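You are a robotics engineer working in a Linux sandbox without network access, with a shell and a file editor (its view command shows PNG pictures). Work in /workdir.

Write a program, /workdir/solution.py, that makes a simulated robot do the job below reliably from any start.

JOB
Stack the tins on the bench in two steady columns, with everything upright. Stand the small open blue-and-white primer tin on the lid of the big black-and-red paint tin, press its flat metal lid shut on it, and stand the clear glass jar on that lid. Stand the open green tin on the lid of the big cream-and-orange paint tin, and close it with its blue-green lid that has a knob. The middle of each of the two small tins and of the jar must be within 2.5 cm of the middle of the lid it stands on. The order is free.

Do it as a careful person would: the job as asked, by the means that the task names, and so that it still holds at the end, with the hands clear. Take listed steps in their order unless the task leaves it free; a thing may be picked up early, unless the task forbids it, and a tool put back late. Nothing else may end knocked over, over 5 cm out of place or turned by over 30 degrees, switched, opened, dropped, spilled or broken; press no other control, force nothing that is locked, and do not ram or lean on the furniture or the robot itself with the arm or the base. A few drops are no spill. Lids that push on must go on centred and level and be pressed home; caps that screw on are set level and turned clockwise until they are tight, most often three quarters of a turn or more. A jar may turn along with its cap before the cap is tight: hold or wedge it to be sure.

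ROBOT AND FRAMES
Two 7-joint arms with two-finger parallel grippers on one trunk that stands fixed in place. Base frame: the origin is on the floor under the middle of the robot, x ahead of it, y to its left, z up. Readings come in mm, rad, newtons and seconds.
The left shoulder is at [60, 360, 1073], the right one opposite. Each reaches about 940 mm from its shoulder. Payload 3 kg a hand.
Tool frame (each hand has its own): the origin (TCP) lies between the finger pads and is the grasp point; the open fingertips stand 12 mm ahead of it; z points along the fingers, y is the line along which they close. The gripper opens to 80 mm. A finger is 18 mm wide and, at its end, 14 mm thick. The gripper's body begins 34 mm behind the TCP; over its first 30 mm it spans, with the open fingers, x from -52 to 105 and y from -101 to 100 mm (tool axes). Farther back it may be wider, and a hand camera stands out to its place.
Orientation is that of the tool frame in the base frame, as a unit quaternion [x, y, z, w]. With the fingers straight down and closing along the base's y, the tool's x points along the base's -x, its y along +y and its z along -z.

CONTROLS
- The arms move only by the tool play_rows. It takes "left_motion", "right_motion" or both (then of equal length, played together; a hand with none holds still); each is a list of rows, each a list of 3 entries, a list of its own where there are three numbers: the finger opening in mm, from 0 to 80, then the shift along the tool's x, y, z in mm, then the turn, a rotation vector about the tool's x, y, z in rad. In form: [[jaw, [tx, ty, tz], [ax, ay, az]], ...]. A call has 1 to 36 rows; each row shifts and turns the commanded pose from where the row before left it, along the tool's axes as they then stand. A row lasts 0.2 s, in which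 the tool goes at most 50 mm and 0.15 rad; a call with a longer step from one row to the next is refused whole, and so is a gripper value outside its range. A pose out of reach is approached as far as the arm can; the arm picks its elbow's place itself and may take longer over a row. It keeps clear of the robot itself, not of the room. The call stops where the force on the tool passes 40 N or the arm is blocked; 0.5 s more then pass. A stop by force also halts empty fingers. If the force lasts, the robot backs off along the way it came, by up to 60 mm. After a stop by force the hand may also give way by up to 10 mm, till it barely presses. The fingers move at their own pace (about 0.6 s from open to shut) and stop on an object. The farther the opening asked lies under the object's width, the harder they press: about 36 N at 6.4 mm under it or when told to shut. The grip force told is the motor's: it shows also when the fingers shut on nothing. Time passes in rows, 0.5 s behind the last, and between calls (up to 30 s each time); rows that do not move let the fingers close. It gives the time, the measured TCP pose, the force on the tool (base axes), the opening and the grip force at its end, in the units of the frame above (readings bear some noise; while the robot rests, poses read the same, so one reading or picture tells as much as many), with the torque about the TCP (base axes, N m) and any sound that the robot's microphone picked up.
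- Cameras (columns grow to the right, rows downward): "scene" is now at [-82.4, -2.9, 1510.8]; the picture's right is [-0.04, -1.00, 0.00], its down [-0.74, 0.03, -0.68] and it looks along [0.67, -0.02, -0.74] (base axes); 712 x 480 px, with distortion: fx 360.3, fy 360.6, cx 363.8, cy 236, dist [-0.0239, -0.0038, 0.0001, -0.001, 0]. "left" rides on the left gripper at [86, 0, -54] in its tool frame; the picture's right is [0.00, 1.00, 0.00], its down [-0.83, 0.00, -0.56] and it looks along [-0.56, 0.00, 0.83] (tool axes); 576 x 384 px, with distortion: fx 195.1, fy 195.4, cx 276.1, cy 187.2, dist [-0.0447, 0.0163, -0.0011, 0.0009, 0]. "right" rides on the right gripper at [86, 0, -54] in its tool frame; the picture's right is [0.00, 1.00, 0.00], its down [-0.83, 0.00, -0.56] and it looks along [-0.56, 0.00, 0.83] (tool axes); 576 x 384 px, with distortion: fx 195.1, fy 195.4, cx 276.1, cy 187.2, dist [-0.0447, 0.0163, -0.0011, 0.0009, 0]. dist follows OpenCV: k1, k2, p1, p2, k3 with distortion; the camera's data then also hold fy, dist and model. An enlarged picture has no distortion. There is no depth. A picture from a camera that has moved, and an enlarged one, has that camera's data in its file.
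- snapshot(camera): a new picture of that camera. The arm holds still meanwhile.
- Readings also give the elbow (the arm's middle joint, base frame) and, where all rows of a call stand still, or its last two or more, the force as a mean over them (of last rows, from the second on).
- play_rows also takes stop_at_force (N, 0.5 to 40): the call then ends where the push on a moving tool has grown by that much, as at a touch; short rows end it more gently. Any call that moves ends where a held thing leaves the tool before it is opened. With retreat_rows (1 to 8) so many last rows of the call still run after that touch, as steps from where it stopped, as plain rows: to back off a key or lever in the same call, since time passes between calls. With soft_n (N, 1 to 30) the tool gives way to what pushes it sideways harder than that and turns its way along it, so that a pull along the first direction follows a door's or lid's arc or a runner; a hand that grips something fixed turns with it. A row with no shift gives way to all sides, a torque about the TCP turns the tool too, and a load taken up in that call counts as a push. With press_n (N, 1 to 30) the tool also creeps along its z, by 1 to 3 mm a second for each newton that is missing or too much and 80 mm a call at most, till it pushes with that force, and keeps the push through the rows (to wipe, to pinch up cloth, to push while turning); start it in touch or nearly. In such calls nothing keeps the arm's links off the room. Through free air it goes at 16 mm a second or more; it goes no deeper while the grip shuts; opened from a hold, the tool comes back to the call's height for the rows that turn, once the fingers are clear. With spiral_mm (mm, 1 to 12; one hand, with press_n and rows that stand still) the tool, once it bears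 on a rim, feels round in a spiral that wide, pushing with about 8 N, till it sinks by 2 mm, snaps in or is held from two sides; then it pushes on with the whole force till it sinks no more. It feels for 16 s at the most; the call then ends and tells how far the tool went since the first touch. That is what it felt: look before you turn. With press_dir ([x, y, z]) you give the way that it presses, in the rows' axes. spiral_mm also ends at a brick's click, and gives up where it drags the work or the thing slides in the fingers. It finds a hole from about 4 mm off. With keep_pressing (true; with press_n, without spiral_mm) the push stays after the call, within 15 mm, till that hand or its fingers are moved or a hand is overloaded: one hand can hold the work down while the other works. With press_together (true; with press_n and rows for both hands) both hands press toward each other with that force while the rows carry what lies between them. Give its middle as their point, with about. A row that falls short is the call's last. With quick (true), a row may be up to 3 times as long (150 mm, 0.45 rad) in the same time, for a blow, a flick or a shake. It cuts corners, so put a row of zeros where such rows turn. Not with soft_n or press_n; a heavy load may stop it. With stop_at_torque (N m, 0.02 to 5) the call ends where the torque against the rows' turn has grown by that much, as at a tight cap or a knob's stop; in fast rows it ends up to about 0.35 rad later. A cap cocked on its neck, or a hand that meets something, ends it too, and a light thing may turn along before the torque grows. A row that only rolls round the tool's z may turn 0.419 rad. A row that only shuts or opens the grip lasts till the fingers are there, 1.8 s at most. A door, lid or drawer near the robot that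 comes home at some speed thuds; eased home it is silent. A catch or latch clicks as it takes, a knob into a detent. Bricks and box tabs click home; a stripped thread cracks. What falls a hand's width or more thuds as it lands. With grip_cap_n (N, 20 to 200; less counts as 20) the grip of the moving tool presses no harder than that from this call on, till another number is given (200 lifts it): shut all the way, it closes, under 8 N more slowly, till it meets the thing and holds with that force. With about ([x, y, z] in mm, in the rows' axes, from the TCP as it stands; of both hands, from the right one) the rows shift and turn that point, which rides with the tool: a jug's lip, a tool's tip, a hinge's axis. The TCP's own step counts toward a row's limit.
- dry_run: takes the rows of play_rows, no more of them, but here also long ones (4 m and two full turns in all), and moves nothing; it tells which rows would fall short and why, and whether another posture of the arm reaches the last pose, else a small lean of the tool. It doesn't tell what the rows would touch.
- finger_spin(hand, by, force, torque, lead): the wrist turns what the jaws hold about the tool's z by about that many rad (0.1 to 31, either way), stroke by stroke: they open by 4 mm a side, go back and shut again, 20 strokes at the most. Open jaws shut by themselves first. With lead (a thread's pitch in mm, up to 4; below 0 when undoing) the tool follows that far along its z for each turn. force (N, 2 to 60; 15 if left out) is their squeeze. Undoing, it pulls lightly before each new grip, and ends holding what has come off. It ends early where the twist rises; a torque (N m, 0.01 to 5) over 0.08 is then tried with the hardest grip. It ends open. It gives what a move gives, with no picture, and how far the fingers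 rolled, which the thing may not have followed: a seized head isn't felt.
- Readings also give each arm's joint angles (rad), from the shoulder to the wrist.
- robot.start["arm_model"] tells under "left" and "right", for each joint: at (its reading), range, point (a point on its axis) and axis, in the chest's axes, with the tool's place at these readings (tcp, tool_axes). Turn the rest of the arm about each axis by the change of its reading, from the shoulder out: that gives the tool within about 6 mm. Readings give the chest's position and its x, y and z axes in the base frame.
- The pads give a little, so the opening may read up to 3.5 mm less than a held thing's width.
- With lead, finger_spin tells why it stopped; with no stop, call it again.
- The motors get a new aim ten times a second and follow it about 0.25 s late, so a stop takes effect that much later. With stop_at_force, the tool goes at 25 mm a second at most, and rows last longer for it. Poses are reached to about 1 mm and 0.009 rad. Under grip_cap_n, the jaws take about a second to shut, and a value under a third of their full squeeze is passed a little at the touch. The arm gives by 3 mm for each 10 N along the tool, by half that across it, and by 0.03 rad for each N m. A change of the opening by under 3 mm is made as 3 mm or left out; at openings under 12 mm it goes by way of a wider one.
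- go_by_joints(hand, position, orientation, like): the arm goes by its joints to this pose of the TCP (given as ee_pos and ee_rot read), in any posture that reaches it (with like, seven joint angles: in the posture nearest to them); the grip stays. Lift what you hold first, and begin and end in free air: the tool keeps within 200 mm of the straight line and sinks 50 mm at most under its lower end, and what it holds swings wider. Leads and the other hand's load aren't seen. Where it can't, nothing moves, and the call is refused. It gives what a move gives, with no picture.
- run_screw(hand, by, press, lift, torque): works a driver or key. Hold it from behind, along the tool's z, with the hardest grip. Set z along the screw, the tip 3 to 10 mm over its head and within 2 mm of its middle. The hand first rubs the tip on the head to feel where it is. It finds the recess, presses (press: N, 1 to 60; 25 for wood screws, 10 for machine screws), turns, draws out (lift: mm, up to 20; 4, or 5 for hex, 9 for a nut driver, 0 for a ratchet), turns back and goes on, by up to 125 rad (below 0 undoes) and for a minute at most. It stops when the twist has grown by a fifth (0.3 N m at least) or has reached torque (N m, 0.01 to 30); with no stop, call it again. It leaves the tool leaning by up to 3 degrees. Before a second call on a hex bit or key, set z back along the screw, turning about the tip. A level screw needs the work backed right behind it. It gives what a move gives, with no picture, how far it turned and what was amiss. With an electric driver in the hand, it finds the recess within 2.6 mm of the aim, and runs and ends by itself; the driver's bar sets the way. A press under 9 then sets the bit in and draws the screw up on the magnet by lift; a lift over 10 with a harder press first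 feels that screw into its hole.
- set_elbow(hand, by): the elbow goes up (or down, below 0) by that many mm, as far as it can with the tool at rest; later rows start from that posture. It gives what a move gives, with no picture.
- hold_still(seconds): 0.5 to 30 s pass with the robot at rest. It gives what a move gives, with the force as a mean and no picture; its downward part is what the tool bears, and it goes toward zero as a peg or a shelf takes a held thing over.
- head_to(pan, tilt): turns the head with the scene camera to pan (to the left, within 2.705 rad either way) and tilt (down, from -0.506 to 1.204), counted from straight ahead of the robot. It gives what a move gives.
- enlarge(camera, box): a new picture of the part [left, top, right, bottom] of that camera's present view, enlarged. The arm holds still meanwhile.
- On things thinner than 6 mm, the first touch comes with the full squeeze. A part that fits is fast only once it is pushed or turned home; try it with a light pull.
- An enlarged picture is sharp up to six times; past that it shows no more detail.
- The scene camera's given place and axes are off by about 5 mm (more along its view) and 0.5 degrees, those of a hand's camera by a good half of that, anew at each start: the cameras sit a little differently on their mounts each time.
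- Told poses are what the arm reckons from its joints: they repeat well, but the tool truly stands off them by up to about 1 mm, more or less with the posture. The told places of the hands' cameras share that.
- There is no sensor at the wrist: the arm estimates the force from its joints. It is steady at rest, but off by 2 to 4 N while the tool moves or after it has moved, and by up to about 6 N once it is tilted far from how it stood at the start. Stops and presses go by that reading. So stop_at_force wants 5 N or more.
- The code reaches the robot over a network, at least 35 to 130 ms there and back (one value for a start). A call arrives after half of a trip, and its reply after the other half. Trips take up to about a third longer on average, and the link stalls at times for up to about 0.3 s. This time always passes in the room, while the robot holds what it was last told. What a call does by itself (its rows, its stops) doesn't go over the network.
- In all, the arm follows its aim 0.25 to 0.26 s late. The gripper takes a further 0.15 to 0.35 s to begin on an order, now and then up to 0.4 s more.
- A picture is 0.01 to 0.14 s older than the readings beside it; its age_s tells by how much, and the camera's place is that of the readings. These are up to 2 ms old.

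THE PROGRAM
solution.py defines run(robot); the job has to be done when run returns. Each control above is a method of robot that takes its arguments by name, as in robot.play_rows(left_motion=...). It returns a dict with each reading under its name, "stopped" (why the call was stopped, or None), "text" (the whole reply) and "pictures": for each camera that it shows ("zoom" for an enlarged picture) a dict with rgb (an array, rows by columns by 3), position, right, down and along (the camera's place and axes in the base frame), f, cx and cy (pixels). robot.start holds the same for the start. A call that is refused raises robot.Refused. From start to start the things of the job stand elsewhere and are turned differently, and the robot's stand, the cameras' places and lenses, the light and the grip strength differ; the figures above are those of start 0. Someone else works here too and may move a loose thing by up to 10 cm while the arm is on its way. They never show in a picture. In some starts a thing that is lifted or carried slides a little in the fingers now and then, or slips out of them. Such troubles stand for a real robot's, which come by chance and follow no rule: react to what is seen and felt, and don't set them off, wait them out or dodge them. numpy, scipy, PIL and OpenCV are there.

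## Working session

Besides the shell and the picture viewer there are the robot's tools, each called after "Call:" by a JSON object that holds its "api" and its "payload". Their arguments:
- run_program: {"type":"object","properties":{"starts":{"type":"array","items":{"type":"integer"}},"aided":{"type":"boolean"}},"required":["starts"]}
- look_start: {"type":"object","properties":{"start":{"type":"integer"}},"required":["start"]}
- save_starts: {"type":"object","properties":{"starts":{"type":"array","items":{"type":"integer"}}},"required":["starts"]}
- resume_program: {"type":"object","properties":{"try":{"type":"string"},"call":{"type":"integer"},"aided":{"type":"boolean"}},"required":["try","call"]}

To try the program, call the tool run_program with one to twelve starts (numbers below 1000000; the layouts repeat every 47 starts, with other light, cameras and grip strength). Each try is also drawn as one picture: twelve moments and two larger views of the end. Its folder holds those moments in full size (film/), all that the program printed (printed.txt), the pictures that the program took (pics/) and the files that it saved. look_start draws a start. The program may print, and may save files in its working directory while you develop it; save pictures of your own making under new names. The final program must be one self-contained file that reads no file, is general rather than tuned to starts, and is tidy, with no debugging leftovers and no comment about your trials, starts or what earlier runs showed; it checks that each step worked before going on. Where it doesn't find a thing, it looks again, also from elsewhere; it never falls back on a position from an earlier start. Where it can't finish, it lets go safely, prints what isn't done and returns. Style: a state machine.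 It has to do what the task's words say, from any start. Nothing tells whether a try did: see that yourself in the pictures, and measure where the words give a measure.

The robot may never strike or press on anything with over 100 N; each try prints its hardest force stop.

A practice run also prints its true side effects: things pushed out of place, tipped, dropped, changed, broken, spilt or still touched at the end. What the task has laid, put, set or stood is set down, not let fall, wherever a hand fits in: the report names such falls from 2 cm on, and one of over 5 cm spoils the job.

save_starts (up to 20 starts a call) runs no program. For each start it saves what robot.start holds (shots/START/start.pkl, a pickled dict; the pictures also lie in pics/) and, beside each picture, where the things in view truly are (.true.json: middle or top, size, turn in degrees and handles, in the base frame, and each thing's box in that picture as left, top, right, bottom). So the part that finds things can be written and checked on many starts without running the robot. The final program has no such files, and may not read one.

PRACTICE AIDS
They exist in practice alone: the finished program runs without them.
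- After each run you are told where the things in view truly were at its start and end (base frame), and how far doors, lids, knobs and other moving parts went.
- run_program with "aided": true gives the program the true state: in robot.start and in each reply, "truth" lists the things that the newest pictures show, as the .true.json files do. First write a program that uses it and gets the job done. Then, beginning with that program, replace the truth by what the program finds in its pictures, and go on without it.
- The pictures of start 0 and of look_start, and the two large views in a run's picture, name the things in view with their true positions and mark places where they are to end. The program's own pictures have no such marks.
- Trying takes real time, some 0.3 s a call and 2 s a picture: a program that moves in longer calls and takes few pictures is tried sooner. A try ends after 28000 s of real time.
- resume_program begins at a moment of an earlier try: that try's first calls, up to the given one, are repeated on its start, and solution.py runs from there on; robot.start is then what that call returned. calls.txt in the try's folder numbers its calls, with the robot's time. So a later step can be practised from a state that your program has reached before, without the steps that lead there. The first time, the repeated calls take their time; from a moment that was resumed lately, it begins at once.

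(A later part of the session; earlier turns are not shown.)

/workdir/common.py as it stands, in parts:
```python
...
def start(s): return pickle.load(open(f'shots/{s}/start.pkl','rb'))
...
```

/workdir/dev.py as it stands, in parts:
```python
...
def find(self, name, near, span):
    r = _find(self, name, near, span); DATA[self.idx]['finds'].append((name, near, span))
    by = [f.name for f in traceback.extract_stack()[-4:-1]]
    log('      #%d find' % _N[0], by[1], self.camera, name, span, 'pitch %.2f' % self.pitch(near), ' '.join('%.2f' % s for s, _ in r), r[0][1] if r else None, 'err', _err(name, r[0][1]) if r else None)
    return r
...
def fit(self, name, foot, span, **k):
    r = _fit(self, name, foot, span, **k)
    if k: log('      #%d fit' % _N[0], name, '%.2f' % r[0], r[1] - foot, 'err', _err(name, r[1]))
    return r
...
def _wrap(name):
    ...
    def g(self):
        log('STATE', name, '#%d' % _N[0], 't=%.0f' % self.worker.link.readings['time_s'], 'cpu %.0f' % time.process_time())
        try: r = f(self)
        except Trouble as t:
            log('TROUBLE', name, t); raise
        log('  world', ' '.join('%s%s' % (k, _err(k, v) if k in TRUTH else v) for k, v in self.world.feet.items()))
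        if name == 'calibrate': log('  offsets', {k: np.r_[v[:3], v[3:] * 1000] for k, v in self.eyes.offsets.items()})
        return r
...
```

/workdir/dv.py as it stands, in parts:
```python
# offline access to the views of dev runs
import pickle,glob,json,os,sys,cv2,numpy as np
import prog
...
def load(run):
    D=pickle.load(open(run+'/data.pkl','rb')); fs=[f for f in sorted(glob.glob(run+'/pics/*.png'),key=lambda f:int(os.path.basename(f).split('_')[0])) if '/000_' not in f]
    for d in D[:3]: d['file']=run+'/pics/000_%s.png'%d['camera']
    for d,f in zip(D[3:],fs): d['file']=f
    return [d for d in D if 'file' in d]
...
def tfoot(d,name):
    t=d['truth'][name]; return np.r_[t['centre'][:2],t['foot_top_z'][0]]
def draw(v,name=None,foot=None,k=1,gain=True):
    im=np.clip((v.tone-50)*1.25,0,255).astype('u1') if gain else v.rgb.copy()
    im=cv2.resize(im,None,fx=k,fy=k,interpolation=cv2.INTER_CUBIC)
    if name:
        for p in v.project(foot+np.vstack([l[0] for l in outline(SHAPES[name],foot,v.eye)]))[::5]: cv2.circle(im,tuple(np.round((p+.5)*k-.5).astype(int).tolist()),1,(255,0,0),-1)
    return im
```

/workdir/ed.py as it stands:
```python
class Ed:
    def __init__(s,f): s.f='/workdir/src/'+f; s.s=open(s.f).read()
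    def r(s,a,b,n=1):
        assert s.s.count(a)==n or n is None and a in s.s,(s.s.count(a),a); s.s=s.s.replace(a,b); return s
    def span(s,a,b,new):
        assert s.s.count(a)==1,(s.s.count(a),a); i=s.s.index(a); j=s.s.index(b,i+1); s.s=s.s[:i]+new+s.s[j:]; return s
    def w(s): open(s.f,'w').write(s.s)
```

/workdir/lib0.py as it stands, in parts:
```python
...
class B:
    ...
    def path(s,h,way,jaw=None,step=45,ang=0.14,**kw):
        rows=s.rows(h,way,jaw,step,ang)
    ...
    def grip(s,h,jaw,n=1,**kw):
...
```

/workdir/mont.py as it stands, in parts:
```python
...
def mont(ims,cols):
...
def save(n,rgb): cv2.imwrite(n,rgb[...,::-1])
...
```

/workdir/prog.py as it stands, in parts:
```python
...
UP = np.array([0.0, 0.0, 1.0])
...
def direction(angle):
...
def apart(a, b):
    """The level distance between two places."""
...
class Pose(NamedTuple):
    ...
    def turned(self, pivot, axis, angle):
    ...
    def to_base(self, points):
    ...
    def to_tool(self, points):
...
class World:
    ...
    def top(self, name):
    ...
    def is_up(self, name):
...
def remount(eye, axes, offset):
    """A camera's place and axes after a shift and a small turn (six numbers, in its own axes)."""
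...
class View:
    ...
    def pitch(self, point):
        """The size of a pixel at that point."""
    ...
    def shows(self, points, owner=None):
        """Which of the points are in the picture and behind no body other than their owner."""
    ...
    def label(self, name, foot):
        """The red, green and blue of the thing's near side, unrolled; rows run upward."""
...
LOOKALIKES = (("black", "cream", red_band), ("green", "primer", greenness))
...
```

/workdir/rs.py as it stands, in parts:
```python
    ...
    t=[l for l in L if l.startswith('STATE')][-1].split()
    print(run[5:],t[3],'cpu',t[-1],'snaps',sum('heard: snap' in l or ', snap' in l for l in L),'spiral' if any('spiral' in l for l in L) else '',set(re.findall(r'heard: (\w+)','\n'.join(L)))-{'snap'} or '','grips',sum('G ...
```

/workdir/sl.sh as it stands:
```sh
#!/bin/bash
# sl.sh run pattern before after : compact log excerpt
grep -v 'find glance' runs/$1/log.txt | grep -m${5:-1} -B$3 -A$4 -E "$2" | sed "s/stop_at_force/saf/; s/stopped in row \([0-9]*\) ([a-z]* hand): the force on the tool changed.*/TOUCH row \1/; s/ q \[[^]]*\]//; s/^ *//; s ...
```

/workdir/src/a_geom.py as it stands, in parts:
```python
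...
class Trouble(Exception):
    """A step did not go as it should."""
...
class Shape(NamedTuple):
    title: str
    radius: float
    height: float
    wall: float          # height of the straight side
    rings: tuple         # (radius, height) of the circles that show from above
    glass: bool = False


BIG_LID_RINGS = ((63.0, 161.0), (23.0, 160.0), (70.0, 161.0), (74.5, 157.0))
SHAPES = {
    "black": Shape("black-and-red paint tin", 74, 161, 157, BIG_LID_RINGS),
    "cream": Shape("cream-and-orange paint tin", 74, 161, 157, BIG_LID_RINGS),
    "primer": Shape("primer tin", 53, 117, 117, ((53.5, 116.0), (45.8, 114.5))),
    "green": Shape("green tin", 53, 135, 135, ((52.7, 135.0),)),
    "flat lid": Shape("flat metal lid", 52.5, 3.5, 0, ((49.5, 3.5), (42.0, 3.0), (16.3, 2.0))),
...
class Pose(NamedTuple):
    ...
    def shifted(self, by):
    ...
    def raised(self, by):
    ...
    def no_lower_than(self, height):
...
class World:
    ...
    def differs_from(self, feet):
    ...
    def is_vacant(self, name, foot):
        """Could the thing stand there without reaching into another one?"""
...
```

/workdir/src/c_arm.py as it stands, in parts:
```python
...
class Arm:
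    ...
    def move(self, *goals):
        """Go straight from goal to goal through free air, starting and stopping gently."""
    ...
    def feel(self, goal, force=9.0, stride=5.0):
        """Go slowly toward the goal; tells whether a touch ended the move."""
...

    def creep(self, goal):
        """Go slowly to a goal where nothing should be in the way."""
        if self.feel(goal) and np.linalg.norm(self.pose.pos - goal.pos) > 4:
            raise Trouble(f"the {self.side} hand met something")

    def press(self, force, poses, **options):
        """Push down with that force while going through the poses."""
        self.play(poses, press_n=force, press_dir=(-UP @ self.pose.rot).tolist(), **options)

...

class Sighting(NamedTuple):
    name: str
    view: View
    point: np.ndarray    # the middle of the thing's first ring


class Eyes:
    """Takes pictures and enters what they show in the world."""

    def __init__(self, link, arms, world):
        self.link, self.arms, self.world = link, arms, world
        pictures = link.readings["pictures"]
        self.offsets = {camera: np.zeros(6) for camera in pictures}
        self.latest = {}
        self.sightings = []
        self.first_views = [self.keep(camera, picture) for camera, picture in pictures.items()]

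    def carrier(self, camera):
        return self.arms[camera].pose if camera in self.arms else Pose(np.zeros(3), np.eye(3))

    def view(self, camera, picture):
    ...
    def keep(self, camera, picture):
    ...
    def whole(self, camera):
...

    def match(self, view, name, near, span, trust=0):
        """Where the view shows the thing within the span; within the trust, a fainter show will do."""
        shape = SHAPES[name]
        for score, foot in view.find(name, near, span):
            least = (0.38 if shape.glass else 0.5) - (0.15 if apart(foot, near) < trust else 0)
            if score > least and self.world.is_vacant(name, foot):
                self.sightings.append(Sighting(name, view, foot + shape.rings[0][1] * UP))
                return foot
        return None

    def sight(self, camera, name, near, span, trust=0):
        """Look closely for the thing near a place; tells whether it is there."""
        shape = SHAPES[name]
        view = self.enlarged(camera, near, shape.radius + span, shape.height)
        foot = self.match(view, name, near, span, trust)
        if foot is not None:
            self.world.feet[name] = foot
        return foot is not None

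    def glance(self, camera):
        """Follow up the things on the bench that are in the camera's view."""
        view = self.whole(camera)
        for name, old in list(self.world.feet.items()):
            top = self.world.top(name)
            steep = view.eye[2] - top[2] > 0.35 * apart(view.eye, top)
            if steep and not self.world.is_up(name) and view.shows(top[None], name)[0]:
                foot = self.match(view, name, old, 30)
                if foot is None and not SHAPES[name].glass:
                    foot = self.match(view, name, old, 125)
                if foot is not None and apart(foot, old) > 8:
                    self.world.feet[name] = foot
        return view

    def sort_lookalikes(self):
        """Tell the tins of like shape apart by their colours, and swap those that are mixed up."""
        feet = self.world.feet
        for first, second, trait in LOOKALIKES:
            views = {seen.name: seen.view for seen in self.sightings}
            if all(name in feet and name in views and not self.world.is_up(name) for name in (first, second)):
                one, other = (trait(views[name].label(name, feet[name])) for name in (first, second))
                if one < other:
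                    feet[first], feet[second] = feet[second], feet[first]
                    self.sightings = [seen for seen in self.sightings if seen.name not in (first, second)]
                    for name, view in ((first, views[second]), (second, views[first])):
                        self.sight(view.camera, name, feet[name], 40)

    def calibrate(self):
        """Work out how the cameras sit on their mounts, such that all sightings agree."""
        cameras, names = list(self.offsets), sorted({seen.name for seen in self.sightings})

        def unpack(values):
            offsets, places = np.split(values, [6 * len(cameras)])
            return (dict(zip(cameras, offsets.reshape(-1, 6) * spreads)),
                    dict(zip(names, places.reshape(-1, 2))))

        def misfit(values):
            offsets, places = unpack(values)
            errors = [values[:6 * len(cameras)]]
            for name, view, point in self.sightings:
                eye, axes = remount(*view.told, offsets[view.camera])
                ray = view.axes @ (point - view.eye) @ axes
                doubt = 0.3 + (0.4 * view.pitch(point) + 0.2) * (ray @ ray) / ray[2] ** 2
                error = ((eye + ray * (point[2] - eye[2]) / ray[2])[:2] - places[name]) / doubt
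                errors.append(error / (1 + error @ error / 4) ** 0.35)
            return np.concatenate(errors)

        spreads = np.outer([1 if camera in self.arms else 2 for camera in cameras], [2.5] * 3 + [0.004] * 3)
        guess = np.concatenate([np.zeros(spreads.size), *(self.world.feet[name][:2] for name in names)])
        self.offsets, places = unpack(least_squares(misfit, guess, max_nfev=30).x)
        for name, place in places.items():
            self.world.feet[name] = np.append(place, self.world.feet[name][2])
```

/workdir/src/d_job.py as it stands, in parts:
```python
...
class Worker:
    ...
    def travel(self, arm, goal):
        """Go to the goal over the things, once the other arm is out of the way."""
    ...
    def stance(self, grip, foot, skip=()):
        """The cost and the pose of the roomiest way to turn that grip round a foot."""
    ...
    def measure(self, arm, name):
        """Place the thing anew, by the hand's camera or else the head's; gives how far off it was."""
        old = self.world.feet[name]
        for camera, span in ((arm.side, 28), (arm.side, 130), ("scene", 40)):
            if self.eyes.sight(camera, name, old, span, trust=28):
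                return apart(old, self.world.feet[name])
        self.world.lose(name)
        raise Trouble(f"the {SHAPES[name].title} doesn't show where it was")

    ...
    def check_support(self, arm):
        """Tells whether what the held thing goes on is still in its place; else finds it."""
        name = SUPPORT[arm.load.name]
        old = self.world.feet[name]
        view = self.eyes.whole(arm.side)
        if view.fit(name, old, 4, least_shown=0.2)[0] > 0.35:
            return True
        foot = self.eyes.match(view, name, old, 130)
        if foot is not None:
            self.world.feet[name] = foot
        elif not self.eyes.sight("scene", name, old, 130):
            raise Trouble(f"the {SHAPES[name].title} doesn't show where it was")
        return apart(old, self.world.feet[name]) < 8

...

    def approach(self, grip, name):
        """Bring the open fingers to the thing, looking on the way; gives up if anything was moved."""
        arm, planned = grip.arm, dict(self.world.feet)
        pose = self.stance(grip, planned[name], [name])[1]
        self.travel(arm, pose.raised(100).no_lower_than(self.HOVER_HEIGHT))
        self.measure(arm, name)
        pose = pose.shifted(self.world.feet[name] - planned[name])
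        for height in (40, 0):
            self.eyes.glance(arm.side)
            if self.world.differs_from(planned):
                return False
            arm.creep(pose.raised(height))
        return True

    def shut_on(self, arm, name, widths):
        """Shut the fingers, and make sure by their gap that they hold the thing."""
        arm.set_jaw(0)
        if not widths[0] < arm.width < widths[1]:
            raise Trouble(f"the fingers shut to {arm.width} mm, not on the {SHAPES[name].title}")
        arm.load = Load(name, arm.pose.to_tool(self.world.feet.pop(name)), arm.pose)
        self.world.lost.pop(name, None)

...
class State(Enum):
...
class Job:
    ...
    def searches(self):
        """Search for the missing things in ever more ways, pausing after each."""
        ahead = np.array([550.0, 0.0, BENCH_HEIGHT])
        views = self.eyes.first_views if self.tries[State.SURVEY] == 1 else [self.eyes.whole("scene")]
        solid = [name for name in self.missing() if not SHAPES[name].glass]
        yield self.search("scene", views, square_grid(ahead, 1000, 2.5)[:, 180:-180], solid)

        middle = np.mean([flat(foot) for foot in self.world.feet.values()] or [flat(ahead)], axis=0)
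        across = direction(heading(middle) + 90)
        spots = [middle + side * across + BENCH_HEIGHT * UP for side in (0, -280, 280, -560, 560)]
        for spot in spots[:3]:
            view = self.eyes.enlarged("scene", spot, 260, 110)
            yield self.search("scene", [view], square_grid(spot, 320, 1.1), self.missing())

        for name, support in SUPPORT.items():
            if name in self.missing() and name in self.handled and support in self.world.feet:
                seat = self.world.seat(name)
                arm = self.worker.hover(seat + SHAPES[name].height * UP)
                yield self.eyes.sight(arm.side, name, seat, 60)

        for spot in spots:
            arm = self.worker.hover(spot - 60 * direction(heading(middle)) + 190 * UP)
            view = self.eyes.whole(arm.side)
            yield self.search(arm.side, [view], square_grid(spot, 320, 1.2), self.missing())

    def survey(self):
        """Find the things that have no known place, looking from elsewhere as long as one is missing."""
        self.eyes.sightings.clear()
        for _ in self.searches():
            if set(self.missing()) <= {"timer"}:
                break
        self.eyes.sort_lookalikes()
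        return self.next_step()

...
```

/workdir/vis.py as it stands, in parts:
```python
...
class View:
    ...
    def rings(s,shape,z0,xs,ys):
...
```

```bash
cd /workdir; ls -d runs/015_*; ls runs/015_start7 runs/015_start12 2>&1 | head; df -h /workdir | tail -1; du -sh runs; python rs.py 015; ./sl.sh 015_start5 'TROUBLE' 7 1;  grep -B22 -m1 TROUBLE runs/015_start13/log.txt | grep -E 'jar|play' | sed "s/ q \[[^]]*\]//; s/^ *//" | cut -c1-140; grep STATE runs/015_start1/log.txt | tr '\n' ' '
```

```text
runs/015_start1
runs/015_start10
runs/015_start11
runs/015_start12
runs/015_start13
runs/015_start14
runs/015_start17
runs/015_start3
runs/015_start5
runs/015_start6
runs/015_start7
runs/015_start8
runs/015_start12:
log.txt
pics
printed.txt
solution.py

runs/015_start7:
log.txt
pics
printed.txt
/dev/vda        252G  2.8G   79G   4% /
1.2G	runs
015_start1 t=435 cpu 120 snaps 2   grips 4 maxtilt 14 | 
015_start3 t=447 cpu 122 snaps 2   grips 4 maxtilt 11 | 
015_start5 t=447 cpu 137 snaps 2   grips 4 maxtilt 14 | cap_green the right hand met something
015_start6 t=428 cpu 128 snaps 2   grips 4 maxtilt 14 | 
015_start7 t=313 cpu 87 snaps 1   grips 3 maxtilt 1 | cap_green the lid with the knob left the fingers
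015_start8 t=422 cpu 126 snaps 2   grips 4 maxtilt 14 | 
015_start10 t=453 cpu 138 snaps 2   grips 5 maxtilt 14 | 
015_start11 t=448 cpu 119 snaps 2   grips 4 maxtilt 14 | 
015_start12 t=198 cpu 10 snaps 1   grips 1 maxtilt 3 | 
015_start13 t=452 cpu 136 snaps 2   grips 5 maxtilt 14 | stand_jar the fingers shut to 0.0 mm, not on the glass jar
015_start14 t=199 cpu 10 snaps 1   grips 2 maxtilt 8 | 
015_start17 t=376 cpu 79 snaps 2   grips 5 maxtilt 14 | stand_primer the primer tin left the fingers ; stand_primer the primer tin left the fingers
#166 350.3 r play 5 {'saf': 7} [831.1, -93.2, 1092.2] F [1.2, -1.7, -3.2] T [0.27, 0.19, 0.14] w 19.8 25.1 
TRUE green [835, -98, 990] -> [833, -93, 990] tilt 0 [923, 1058]
TRUE knob lid [835, -98, 1074] -> [833, -92, 1072] tilt 1 [1049, 1095]
#167 353.4 r play 12 {'press_n': 15} [831.5, -93.1, 1085.9] F [1.5, -2.7, 14.3] T [-0.04, 0.15, 0.21] w 19.8 25.0  heard: snap
TRUE knob lid [833, -92, 1072] -> [833, -93, 1066] tilt 1 [1043, 1088]
#168 356.1 r play 3  [831.5, -93.3, 1087] F [1.6, 0.3, -1.6] T [0.06, 0.15, 0.08] w 49.7 0.0 
#169 357.6 r play 8 {'saf': 9.0} [831.5, -93.2, 1086.2] F [0.6, 0.6, -1.5] T [0.08, 0.11, 0.07] w 49.7 0.1 TOUCH row 3
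TROUBLE cap_green the right hand met something
STATE recover #169 t=358 cpu 134
#169 291.6 r play 3  [831.8, -168.2, 1139.0] F [1.2, 1.8, -0.1] T [-0.07, 0.18, -0.1] w 50.1 0.0 
#170 293.2 r play 4  [789.7, -179.5, 1199.3] F [-0.2, 1.1, -0.2] T [0.09, 0.12, 0.08] w 50.1 0.0 
#173 295.9 r play 4  [837.3, -166.9, 1141.3] F [-1.6, 1.9, -0.5] T [-0.2, 0.08, -0.01] w 0.0 22.2 
#174 298.3 r play 8 {'stop_at_force': 9.0} [838.3, -166.8, 1106.3] F [0.2, 3.1, -0.6] T [-0.16, 0.04, -0.05] w 0.0 21.7 
#175 301.8 r play 14 {'press_n': 26} [837.9, -166.4, 1103.0] F [0.8, 1.7, 26.4] T [-0.05, 0.28, 0.02] w 0.0 22.0 
#176 303.3 r play 3  [838.9, -167.0, 1120.4] F [0.8, 2.3, -1.1] T [-0.17, 0.25, -0.15] w 0.0 21.4 
world black[1.6 0.6] cream[-1.2 -0.1] timer[-1.4 10.6] jar[-1.4  8.8] primer[3.4 1.8] flat lid[3.4 1.8] green[-0.5 -0.7] knob lid[-0.5 -0.7]
STATE stand_jar #176 t=303 cpu 94
#178 304.8 r play 2  [838.5, -167.2, 1140.7] F [0.5, 1.6, -0.4] T [-0.07, 0.27, -0.04] w 0.0 22.4 
#179 310.2 r play 23  [363.1, -532.8, 1255.6] F [-0.3, 0.9, 1.0] T [0.11, 0.07, -0.04] w 0.0 22.1 
GRIP jar left (30, -35.5, 97.0)
#182 316.0 l play 23  [740.8, 78.6, 1154.3] F [1.3, -0.4, -0.6] T [-0.03, 0.14, -0.1] w 0.0 18.9 
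#185 319.9 l play 12  [584.8, -77.9, 966.5] F [-1.4, -0.2, 1.4] T [0.07, -0.04, 0.1] w 38.0 0.0 
#186 find sight left jar 28 pitch 0.69 0.39 0.38 [610.8 -58.2 762. ] err [ 3.8 -0.2]
#187 find glance left jar 30 pitch 0.97 0.35 0.35 0.01 0.00 [610.1 -58.3 762. ] err [ 3.1 -0.3]
#188 324.5 l play 14 {'stop_at_force': 9.0} [589.0, -86.5, 898.5] F [-0.3, -0.1, 1.3] T [-0.07, 0.09, 0.08] w 38.0 0.0 
TRUE jar [607.0, -58.0, 817.0] -> [642.0, 22.0, 817.0] tilt 0 [762.0, 872.0]
#190 327.2 l play 8 {'stop_at_force': 9.0} [589.3, -87.2, 859.5] F [1.3, -1.5, 1.5] T [0.22, 0.2, 0.2] w 38.0 0.1 
#191 328.9 l play 3  [589.3, -87.1, 859.5] F [0.7, -1.8, 1.2] T [0.24, 0.18, 0.13] w 0.0 21.7 
TROUBLE stand_jar the fingers shut to 0.0 mm, not on the glass jar
STATE survey #0 t=0 cpu 0 STATE calibrate #11 t=0 cpu 6 STATE stand_primer #39 t=46 cpu 8 STATE slide_flat_lid #67 t=94 cpu 9 STATE lay_flat_lid #83 t=124 cpu 10 STATE press_flat_lid #107 t=181 cpu 11 STATE stand_green #115 t=194 cpu 11 STATE cap_green #144 t=254 cpu 81 STATE press_knob_lid #169 t=310 cpu 82 STATE stand_jar #178 t=332 cpu 83 STATE finish #208 t=435 cpu 120 
```

```bash
cd /workdir && for s in 1 3; do awk 'NR>1{if($2-p>12) print prev " -> " $0} {p=$2; prev=$0}' runs/015_start$s/calls.txt; done; for s in 7 12 14 17; do tail -3 runs/015_start$s/log.txt | sed "s/ q \[[^]]*\]//; s/^ *//" | cut -c1-140; echo; done; grep -A22 'STATE stand_green' runs/015_start1/log.txt | sed "s/ q \[[^]]*\]//; s/^ *//" | cut -c1-120
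```

```text
182 359.4 s dry_run -> 183 389.5 s dry_run
98 161.5 s play_rows -> 99 177.7 s play_rows
160 307.4 s play_rows -> 161 319.7 s play_rows
162 325.2 s play_rows -> 163 340.2 s play_rows
163 340.2 s play_rows -> 164 371.8 s play_rows
#161 312.6 r play 19  [362.0, -534.1, 1253.2] F [-2.4, 1.2, -1.3] T [-0.2, -0.28, -0.09] w 24.8 0.2 
world black[-0.2  0.9] cream[ 0.9 -0.3] timer[-0.1  2.1] jar[3.9 2.1] primer[-0.2  1.7] flat lid[-0.2  1.7] green[ 1.5 -0.2]
STATE survey #161 t=313 cpu 87

world black[-0.8  0. ] cream[1.6 0.1] green[ 1.4 -0.1] knob lid[ 3.4 -1.6] timer[-0.6 -0.4] jar[ 2.6 -0.7] primer[-0.9 -0.2] flat lid[-0.9 -
STATE stand_green #113 t=198 cpu 10
#115 199.5 l play 2  [783.8, 112.6, 1091.0] F [-1.4, -1.6, -2.1] T [0.32, -0.2, 0.05] w 0.0 20.8 

#115 200.0 l play 2  [644.6, 74.2, 1092.0] F [-0.2, 0.4, -1.8] T [-0.11, -0.01, -0.16] w 0.0 17.3 
#116 205.2 l play 22  [360.9, 533.5, 1252.3] F [-1.8, 0.4, -0.8] T [0.04, -0.31, -0.02] w 0.0 16.7 
GRIP green right (10, 51.0, 122.0)

STATE press_knob_lid #207 t=376 cpu 79
#209 392.2 r play 2  [782.2, -117.5, 1131.4] F [-1.0, -0.2, 0.5] T [-0.01, -0.18, 0.02] w 50.0 0.1 
#210 396.8 r play 4  [741.3, -132.7, 1198.5] F [0.0, -1.2, -0.8] T [0.08, -0.07, 0.04] w 50.0 0.1 

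STATE stand_green #115 t=194 cpu 11
#117 195.6 l play 2  [792.9, 116.3, 1088.8] F [0.2, -0.4, -1.5] T [-0.09, 0.01, -0.07] w 0.0 16.6 
#118 201.1 l play 24  [364.8, 537.8, 1253.9] F [0.4, -1.4, -0.8] T [0.15, 0.1, -0.07] w 0.0 17.0 
GRIP green right (30, 51.0, 122.0)
#121 218.0 r play 25  [799.4, -93.8, 1032.9] F [-1.3, 0.5, 0.4] T [0.05, -0.05, -0.16] w 80.0 0.0 
#122 find sight right cream 28 pitch 0.79 0.92 0.92 [828.4 -82.5 762. ] err [-1.6  0.5]
#124 221.1 r play 8  [639.2, -180.8, 984.9] F [-1.2, -0.1, 2.7] T [0.15, 0.25, -0.16] w 37.7 0.1 
#125 find sight right green 28 pitch 0.73 0.93 0.93 0.17 0.15 [ 650.9 -229.5  762. ] err [-1.1  0.5]
#126 find glance right green 30 pitch 0.98 0.91 0.91 0.16 0.14 [ 651. -230.  762.] err [-1.  0.]
#126 find glance right timer 30 pitch 1.27 0.33 0.33 0.25 0.23 0.10 [629. 158. 762.] err [-1. -2.]
#126 find glance right timer 125 pitch 1.27 0.33 0.32 0.25 0.24 0.23 [629. 158. 762.] err [-1. -2.]
#126 find glance right jar 30 pitch 1.11 0.41 0.39 0.11 0.09 0.06 [616.9  35.2 762. ] err [-2.1  2.2]
#127 225.7 r play 13 {'stop_at_force': 9.0} [640.4, -178.8, 922.8] F [-1.7, 0.0, 1.7] T [0.17, 0.1, -0.07] w 37.7 0.0 
#129 228.5 r play 8 {'stop_at_force': 9.0} [639.9, -180.8, 883.8] F [-1.6, 0.0, 1.3] T [0.11, -0.01, -0.08] w 37.7 0.2 
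#130 230.2 r play 3  [640.1, -180.5, 884.0] F [-1.5, -1.4, 0.5] T [0.09, 0.03, -0.1] w 5.2 24.8 
#132 232.1 r play 3  [639.6, -179.4, 908.6] F [-2.2, 0.9, -2.1] T [0.11, 0.08, -0.17] w 5.2 25.6 
TRUE green [652.0, -230.0, 829.0] -> [652.0, -228.0, 854.0] tilt 0 [786.0, 922.0]
#134 236.1 r play 15  [639.9, -179.8, 1079.4] F [-1.3, -0.7, -1.6] T [0.26, 0.14, -0.09] w 5.2 24.6 
TRUE green [652.0, -229.0, 854.0] -> [652.0, -229.0, 1024.0] tilt 0 [956.0, 1092.0]
#135 240.2 r play 17  [795.1, -43.7, 1080.1] F [-1.6, -0.1, -1.2] T [0.18, 0.11, -0.11] w 5.1 24.9 
TRUE green [652.0, -229.0, 1024.0] -> [829.0, -81.0, 1025.0] tilt 1 [957.0, 1093.0]
#136 fit cream 0.75 [-1.  1.  0.] err [-2.6  1.5]
#137 243.4 r play 10 {'stop_at_force': 9.0} [796.3, -43.0, 1051.7] F [-1.4, -0.9, -2.1] T [0.23, -0.12, -0.11] w 5.2 24.
```

```bash
cd /workdir && free -m; dmesg 2>/dev/null | grep -iE 'oom|killed' | tail -5; for s in 1 5; do grep -c . runs/015_start$s/calls.txt; ls runs/015_start$s/pics/*.png | wc -l; done
```

```text
               total        used        free      shared  buff/cache   available
Mem:            3987         350        3630          13         232        3636
Swap:              0           0           0
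211
55
233
72
```

```bash
cd /workdir && python - <<'E'
from ed import Ed
e=Ed('c_arm.py')
e.span('class Sighting(','class Eyes:','''class Sighting(NamedTuple):
    """A camera's line of sight to the middle of a thing's first ring."""
    name: str
    camera: str
    told: tuple          # the camera's place and axes as the robot gave them
    ray: np.ndarray      # in the camera's axes
    height: float
    pitch: float


''')
e.r('''        self.sightings = []
        self.first_views = [self.keep(camera, picture) for camera, picture in pictures.items()]
''','''        self.sightings = []
        self.labels = {}
        for camera, picture in pictures.items():
            self.keep(camera, picture)
''')
e.r('''                self.sightings.append(Sighting(name, view, foot + shape.rings[0][1] * UP))
''','''                ring = foot + shape.rings[0][1] * UP
                self.sightings.append(Sighting(name, view.camera, view.told, view.axes @ (ring - view.eye),
                                               ring[2], view.pitch(ring)))
                self.labels[name] = view.label(name, foot)
''')
e.span('    def sort_lookalikes(self','    def calibrate(self','''    def sort_lookalikes(self):
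        """Tell the tins of like shape apart by their colours, and swap those that are mixed up."""
        feet, labels = self.world.feet, self.labels
        for one, other, trait in LOOKALIKES:
            on_bench = all(name in feet and not self.world.is_up(name) for name in (one, other))
            if on_bench and trait(labels[one]) < trait(labels[other]):
                feet[one], feet[other] = feet[other], feet[one]
                labels[one], labels[other] = labels[other], labels[one]
                self.sightings = [seen for seen in self.sightings if seen.name not in (one, other)]
                for name in (one, other):
                    self.sight("scene", name, feet[name], 40)

''')
e.r('''            for name, view, point in self.sightings:
                eye, axes = remount(*view.told, offsets[view.camera])
                ray = view.axes @ (point - view.eye) @ axes
                doubt = 0.3 + (0.4 * view.pitch(point) + 0.2) * (ray @ ray) / ray[2] ** 2
                error = ((eye + ray * (point[2] - eye[2]) / ray[2])[:2] - places[name]) / doubt
''','''            for seen in self.sightings:
                eye, axes = remount(*seen.told, offsets[seen.camera])
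                ray = seen.ray @ axes
                doubt = 0.3 + (0.4 * seen.pitch + 0.2) * (ray @ ray) / ray[2] ** 2
                error = ((eye + ray * (seen.height - eye[2]) / ray[2])[:2] - places[seen.name]) / doubt
''')
e.w()
e=Ed('d_job.py')
e.r('views = self.eyes.first_views if','views = list(self.eyes.latest.values()) if')
e.r('''        self.eyes.sightings.clear()
''','')
e.w()
s=open('dev.py').read()
s=s.replace("'cpu %.0f' % time.process_time())","'rss=%d' % (resource.getrusage(0).ru_maxrss // 1024), 'sys=%.0f' % resource.getrusage(0).ru_stime, 'cpu %.0f' % time.process_time())").replace('import pickle,','import resource, pickle,')
open('dev.py','w').write(s)
s=open('rs.py').read().replace("t[3],'cpu',t[-1]","*t[3:]"); open('rs.py','w').write(s)
E
./build.sh; cat > t22.py <<'E'
from dv import *
D=load('runs/015_start13'); ims=[]
for d in D:
    if d['n'] in(187,189):
        v=view(d); t=tfoot(d,'jar'); ims.append(draw(v,'jar',t)); top=d['bodies']['jar']+110*UP
        print(d['n'],v.eye[2]-top[2],apart(v.eye,top),v.shows(top[None],'jar'),v.fit('jar',t,6),[(round(s,2),int(apart(f,t))) for s,f in v.find('jar',d['bodies']['jar'],125)])
save('v/a.png',mont(ims,2))
E
python t22.py
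```

```text
187 96.04912327770899 114.33436707734695 [ True] (0.3463093750835566, array([609.55, -58.  , 762.  ])) [(0.35, 3), (0.35, 3), (0.07, 89), (0.05, 95), (0.01, 71)]
189 28.93567989328642 107.52644994201079 [ True] (0.39216322058626985, array([649.8,  25.3, 762. ])) [(0.12, 116), (0.09, 83), (0.01, 56), (0.01, 140), (0.0, 128)]
```

View /workdir/v/a.png

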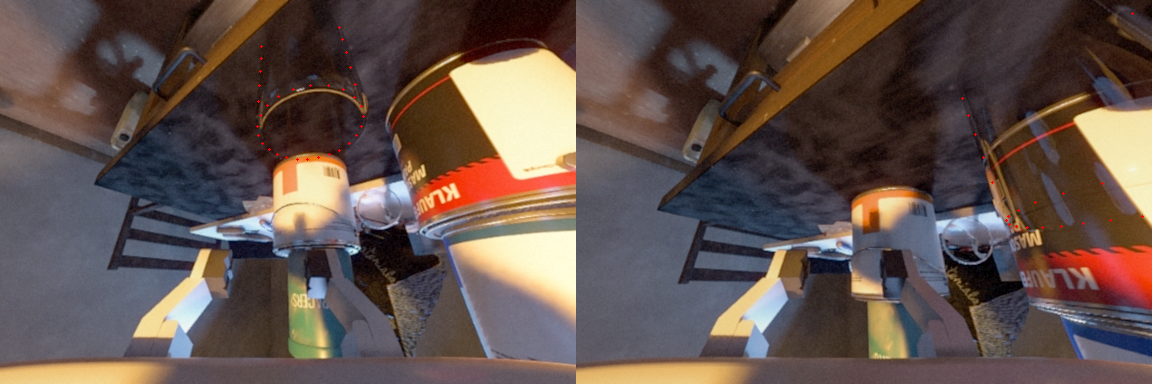

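```bash
cd /workdir && cat > t23.py <<'E'
from dv import *
from collections import defaultdict
R=defaultdict(list)
for run in sorted(glob.glob(sys.argv[1])):
    if not os.path.exists(run+'/data.pkl'): continue
    D=load(run); name=None; k=0
    for d in D:
        if 'approach' in d['by'] and 'measure' in d['by']: name=d['finds'][0][0]; k=0
        elif 'approach' in d['by']:
            k+=1
            if k==2:
                v=view(d); f=d['bodies'][name]; moved=apart(f,tfoot(d,name))>15
                R[name,'40',moved].append(v.fit(name,f,6)[0])
                if not moved: R[name,'40','shifted'].append(max(v.fit(name,f+40*direction(a),6)[0] for a in range(0,360,30)))
        elif 'check_wall_grip' in d['by']:
            v=view(d); f=d['bodies'][name]; p=Pose(*d['pose']); s=[v.fit(name,p.turned(p.pos,UP,t).to_base(p.to_tool(f)),5)[0] for t in range(-12,348,12)]
            R[name,'grip','true'].append(max(s[:3])); R[name,'grip','other'].append(max(s[3:]))
for k in sorted(R,key=str): print(k,np.array(R[k]))
E
python t23.py 'runs/01[45]_*'
```

```text
('green', '40', 'shifted') [0.29 0.22 0.2  0.18 0.18 0.17 0.31 0.21 0.2  0.28 0.17 0.28 0.27 0.26]
('green', '40', False) [0.86 0.83 0.84 0.78 0.84 0.74 0.82 0.86 0.88 0.87 0.86 0.87 0.87 0.87]
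('green', '40', True) [0.13]
('green', 'grip', 'other') [0.47 0.31 0.33 0.24 0.3  0.27 0.34 0.3  0.3  0.37 0.32 0.34 0.32 0.38]
('green', 'grip', 'true') [0.8  0.86 0.8  0.77 0.84 0.74 0.84 0.75 0.87 0.83 0.84 0.76 0.77 0.92]
('jar', '40', 'shifted') [0.21 0.25 0.07 0.08 0.17 0.08 0.16 0.07 0.23 0.17 0.15 0.29 0.22 0.17]
('jar', '40', False) [0.38 0.21 0.35 0.3  0.45 0.51 0.27 0.51 0.41 0.24 0.36 0.22 0.4  0.33]
('jar', '40', True) [0.09]
('jar', 'grip', 'other') [0.28 0.29 0.47 0.38 0.31 0.25 0.33 0.31 0.52 0.38 0.4  0.32 0.53 0.35]
('jar', 'grip', 'true') [0.35 0.34 0.49 0.38 0.3  0.26 0.41 0.41 0.53 0.4  0.62 0.42 0.54 0.44]
('knob lid', '40', 'shifted') [0.19 0.15 0.22 0.18 0.14 0.12 0.25 0.13 0.23 0.26 0.13 0.22 0.24 0.21]
('knob lid', '40', False) [0.66 0.71 0.66 0.72 0.83 0.8  0.69 0.79 0.69 0.62 0.82 0.54 0.63 0.74]
('primer', '40', 'shifted') [0.23 0.25 0.26 0.3  0.18 0.19 0.22 0.16 0.27 0.21 0.29 0.22 0.22 0.36 0.17 0.16]
('primer', '40', False) [0.76 0.73 0.82 0.77 0.78 0.79 0.8  0.79 0.78 0.8  0.85 0.75 0.83 0.83 0.72 0.82]
('primer', 'grip', 'other') [0.36 0.33 0.39 0.43 0.27 0.26 0.28 0.31 0.35 0.4  0.41 0.42 0.35 0.35 0.35 0.49]
('primer', 'grip', 'true') [0.66 0.74 0.8  0.82 0.74 0.75 0.74 0.76 0.85 0.83 0.81 0.78 0.71 0.84 0.67 0.84]
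```

```bash
cd /workdir && grep -E -A3 '#16[89] ' runs/015_start5/log.txt | cut -c1-260 | head -8; grep 'GRIP' runs/015_start5/log.txt; python - <<'E'
import pickle
s=pickle.load(open('/workdir/shots/0/start.pkl','rb')); print(s['arm_model']['right']['range'])
E
```

```text
    #168 356.1 r play 3  [831.5, -93.3, 1087.0] F [1.6, 0.3, -1.6] T [0.06, 0.15, 0.08] w 49.7 0.0 q [-0.1  0.7  0.6  1.3 -0.5  0.7  0.2] 
    #169 357.6 r play 8 {'stop_at_force': 9.0} [831.5, -93.2, 1086.2] F [0.6, 0.6, -1.5] T [0.08, 0.11, 0.07] w 49.7 0.1 q [-0.1  0.7  0.6  1.3 -0.5  0.7  0.2] stopped in row 3 (right hand): the force on the tool changed by as much as was asked; the 
TROUBLE cap_green the right hand met something
STATE recover #169 t=358 cpu 134
    #170 359.3 l play 3  [363.3, 534.4, 1252.6] F [-0.8, -0.1, -0.1] T [0.11, 0.03, 0.12] w 25.0 0.0 q [-0.2 -0.7 -0.2  2.2 -0.1  1.6  0.2] 
    #172 360.9 r play 3  [831.4, -91.9, 1136.0] F [2.6, 0.7, -1.0] T [0.07, 0.37, -0.14] w 49.7 0.0 q [-0.1  0.7  0.6  1.2 -0.5  0.8  0.2] 
    #173 368.6 r play 25  [362.5, -534.2, 1254.7] F [1.3, 0.2, -1.8] T [0.12, 0.19, -0.09] w 49.7 0.1 q [-0.7 -0.6  0.1  2.2  0.1  1.6 -0.1] 
  GRIP primer left (24, 50.0, 104.0)
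  GRIP green right (30, -51.0, 122.0)
  GRIP knob lid right (30, 0.0, 42.0)
  GRIP jar left (30, -35.5, 97.0)
[[-2.86234, 2.86234], [-1.72788, 1.72788], [-2.86234, 2.86234], [0.10472, 3.03687], [-2.86234, 2.86234], [-0.57596, 3.12414], [-3.64774, 2.07694]]
```

```bash
cd /workdir && python - <<'E'
from ed import Ed
e=Ed('c_arm.py')
e.span('    def creep(self','    def press(self','''    def creep(self, goal):
        """Go slowly to a goal where nothing should be in the way; a single stop may be a misreading."""
        for _ in range(2):
            if not self.feel(goal) or np.linalg.norm(self.pose.pos - goal.pos) < 4:
                return
        raise Trouble(f"the {self.side} hand met something")

''')
e.r('''            least = (0.38 if shape.glass else 0.5) - (0.15 if apart(foot, near) < trust else 0)
            if score > least and self.world.is_vacant(name, foot):''','''            if score > shape.least_score - leeway and self.world.is_vacant(name, foot):''')
e.r('''    def match(self, view, name, near, span, trust=0):
        """Where the view shows the thing within the span; within the trust, a fainter show will do."""''','''    def match(self, view, name, near, span, leeway=0.0):
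        """Where the view shows the thing within the span, if it does."""''')
e.r('def sight(self, camera, name, near, span, trust=0):','def sight(self, camera, name, near, span, leeway=0.0):')
e.r('near, span, trust)','near, span, leeway)')
e.r('''    def glance(self, camera):''','''    def confirms(self, view, name):
        """Does the view show the thing at its known place, if only in part?"""
        return view.fit(name, self.world.feet[name], 5, least_shown=0.2)[0] > SHAPES[name].least_score - 0.1

    def glance(self, camera):''')
e.r('''        self.world = link''','''        self.world = link''',0) if 0 else 0
e.w()
e=Ed('a_geom.py')
e.r('''    glass: bool = False
''','''    glass: bool = False

    @property
    def least_score(self):
        """A picture has to fit the outline better than this to show the thing."""
        return 0.38 if self.glass else 0.5
''')
e.w()
e=Ed('d_job.py')
e.r('''        for camera, span in ((arm.side, 28), (arm.side, 130), ("scene", 40)):
            if self.eyes.sight(camera, name, old, span, trust=28):''','''        for camera, span, leeway in ((arm.side, 28, 0.13), (arm.side, 130, 0.0), ("scene", 40, 0.0)):
            if self.eyes.sight(camera, name, old, span, leeway):''')
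e.r('''        if view.fit(name, old, 4, least_shown=0.2)[0] > 0.35:''','''        if self.eyes.confirms(view, name):''')
e.span('    def approach(self','    def shut_on(self','''    def approach(self, grip, name):
        """Bring the open fingers to the thing, looking on the way; gives up if anything was moved."""
        arm, planned = grip.arm, dict(self.world.feet)
        pose = self.stance(grip, planned[name], [name])[1]
        above = pose.raised(100).no_lower_than(self.HOVER_HEIGHT)
        self.travel(arm, above)
        self.eyes.glance(arm.side)
        self.measure(arm, name)
        pose = pose.shifted(self.world.feet[name] - planned[name])
        if self.world.differs_from(planned):
            return False
        arm.creep(pose.raised(40))
        if not self.eyes.confirms(self.eyes.whole(arm.side), name):
            arm.move(above)
            if self.measure(arm, name) > 6:
                return False
            arm.creep(pose.raised(40))
        arm.creep(pose)
        return True

''')
e.r('views = list(self.eyes.latest.values()) if self.tries[State.SURVEY] == 1 else [self.eyes.whole("scene")]','''is_start = self.tries[State.SURVEY] == 1
        views = [view for view, _ in self.eyes.latest.values()] if is_start else [self.eyes.whole("scene")]''')
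e.w()
E
./build.sh; rm -rf runs/00* runs/010_* runs/011_*
```

```text
(no output)
```

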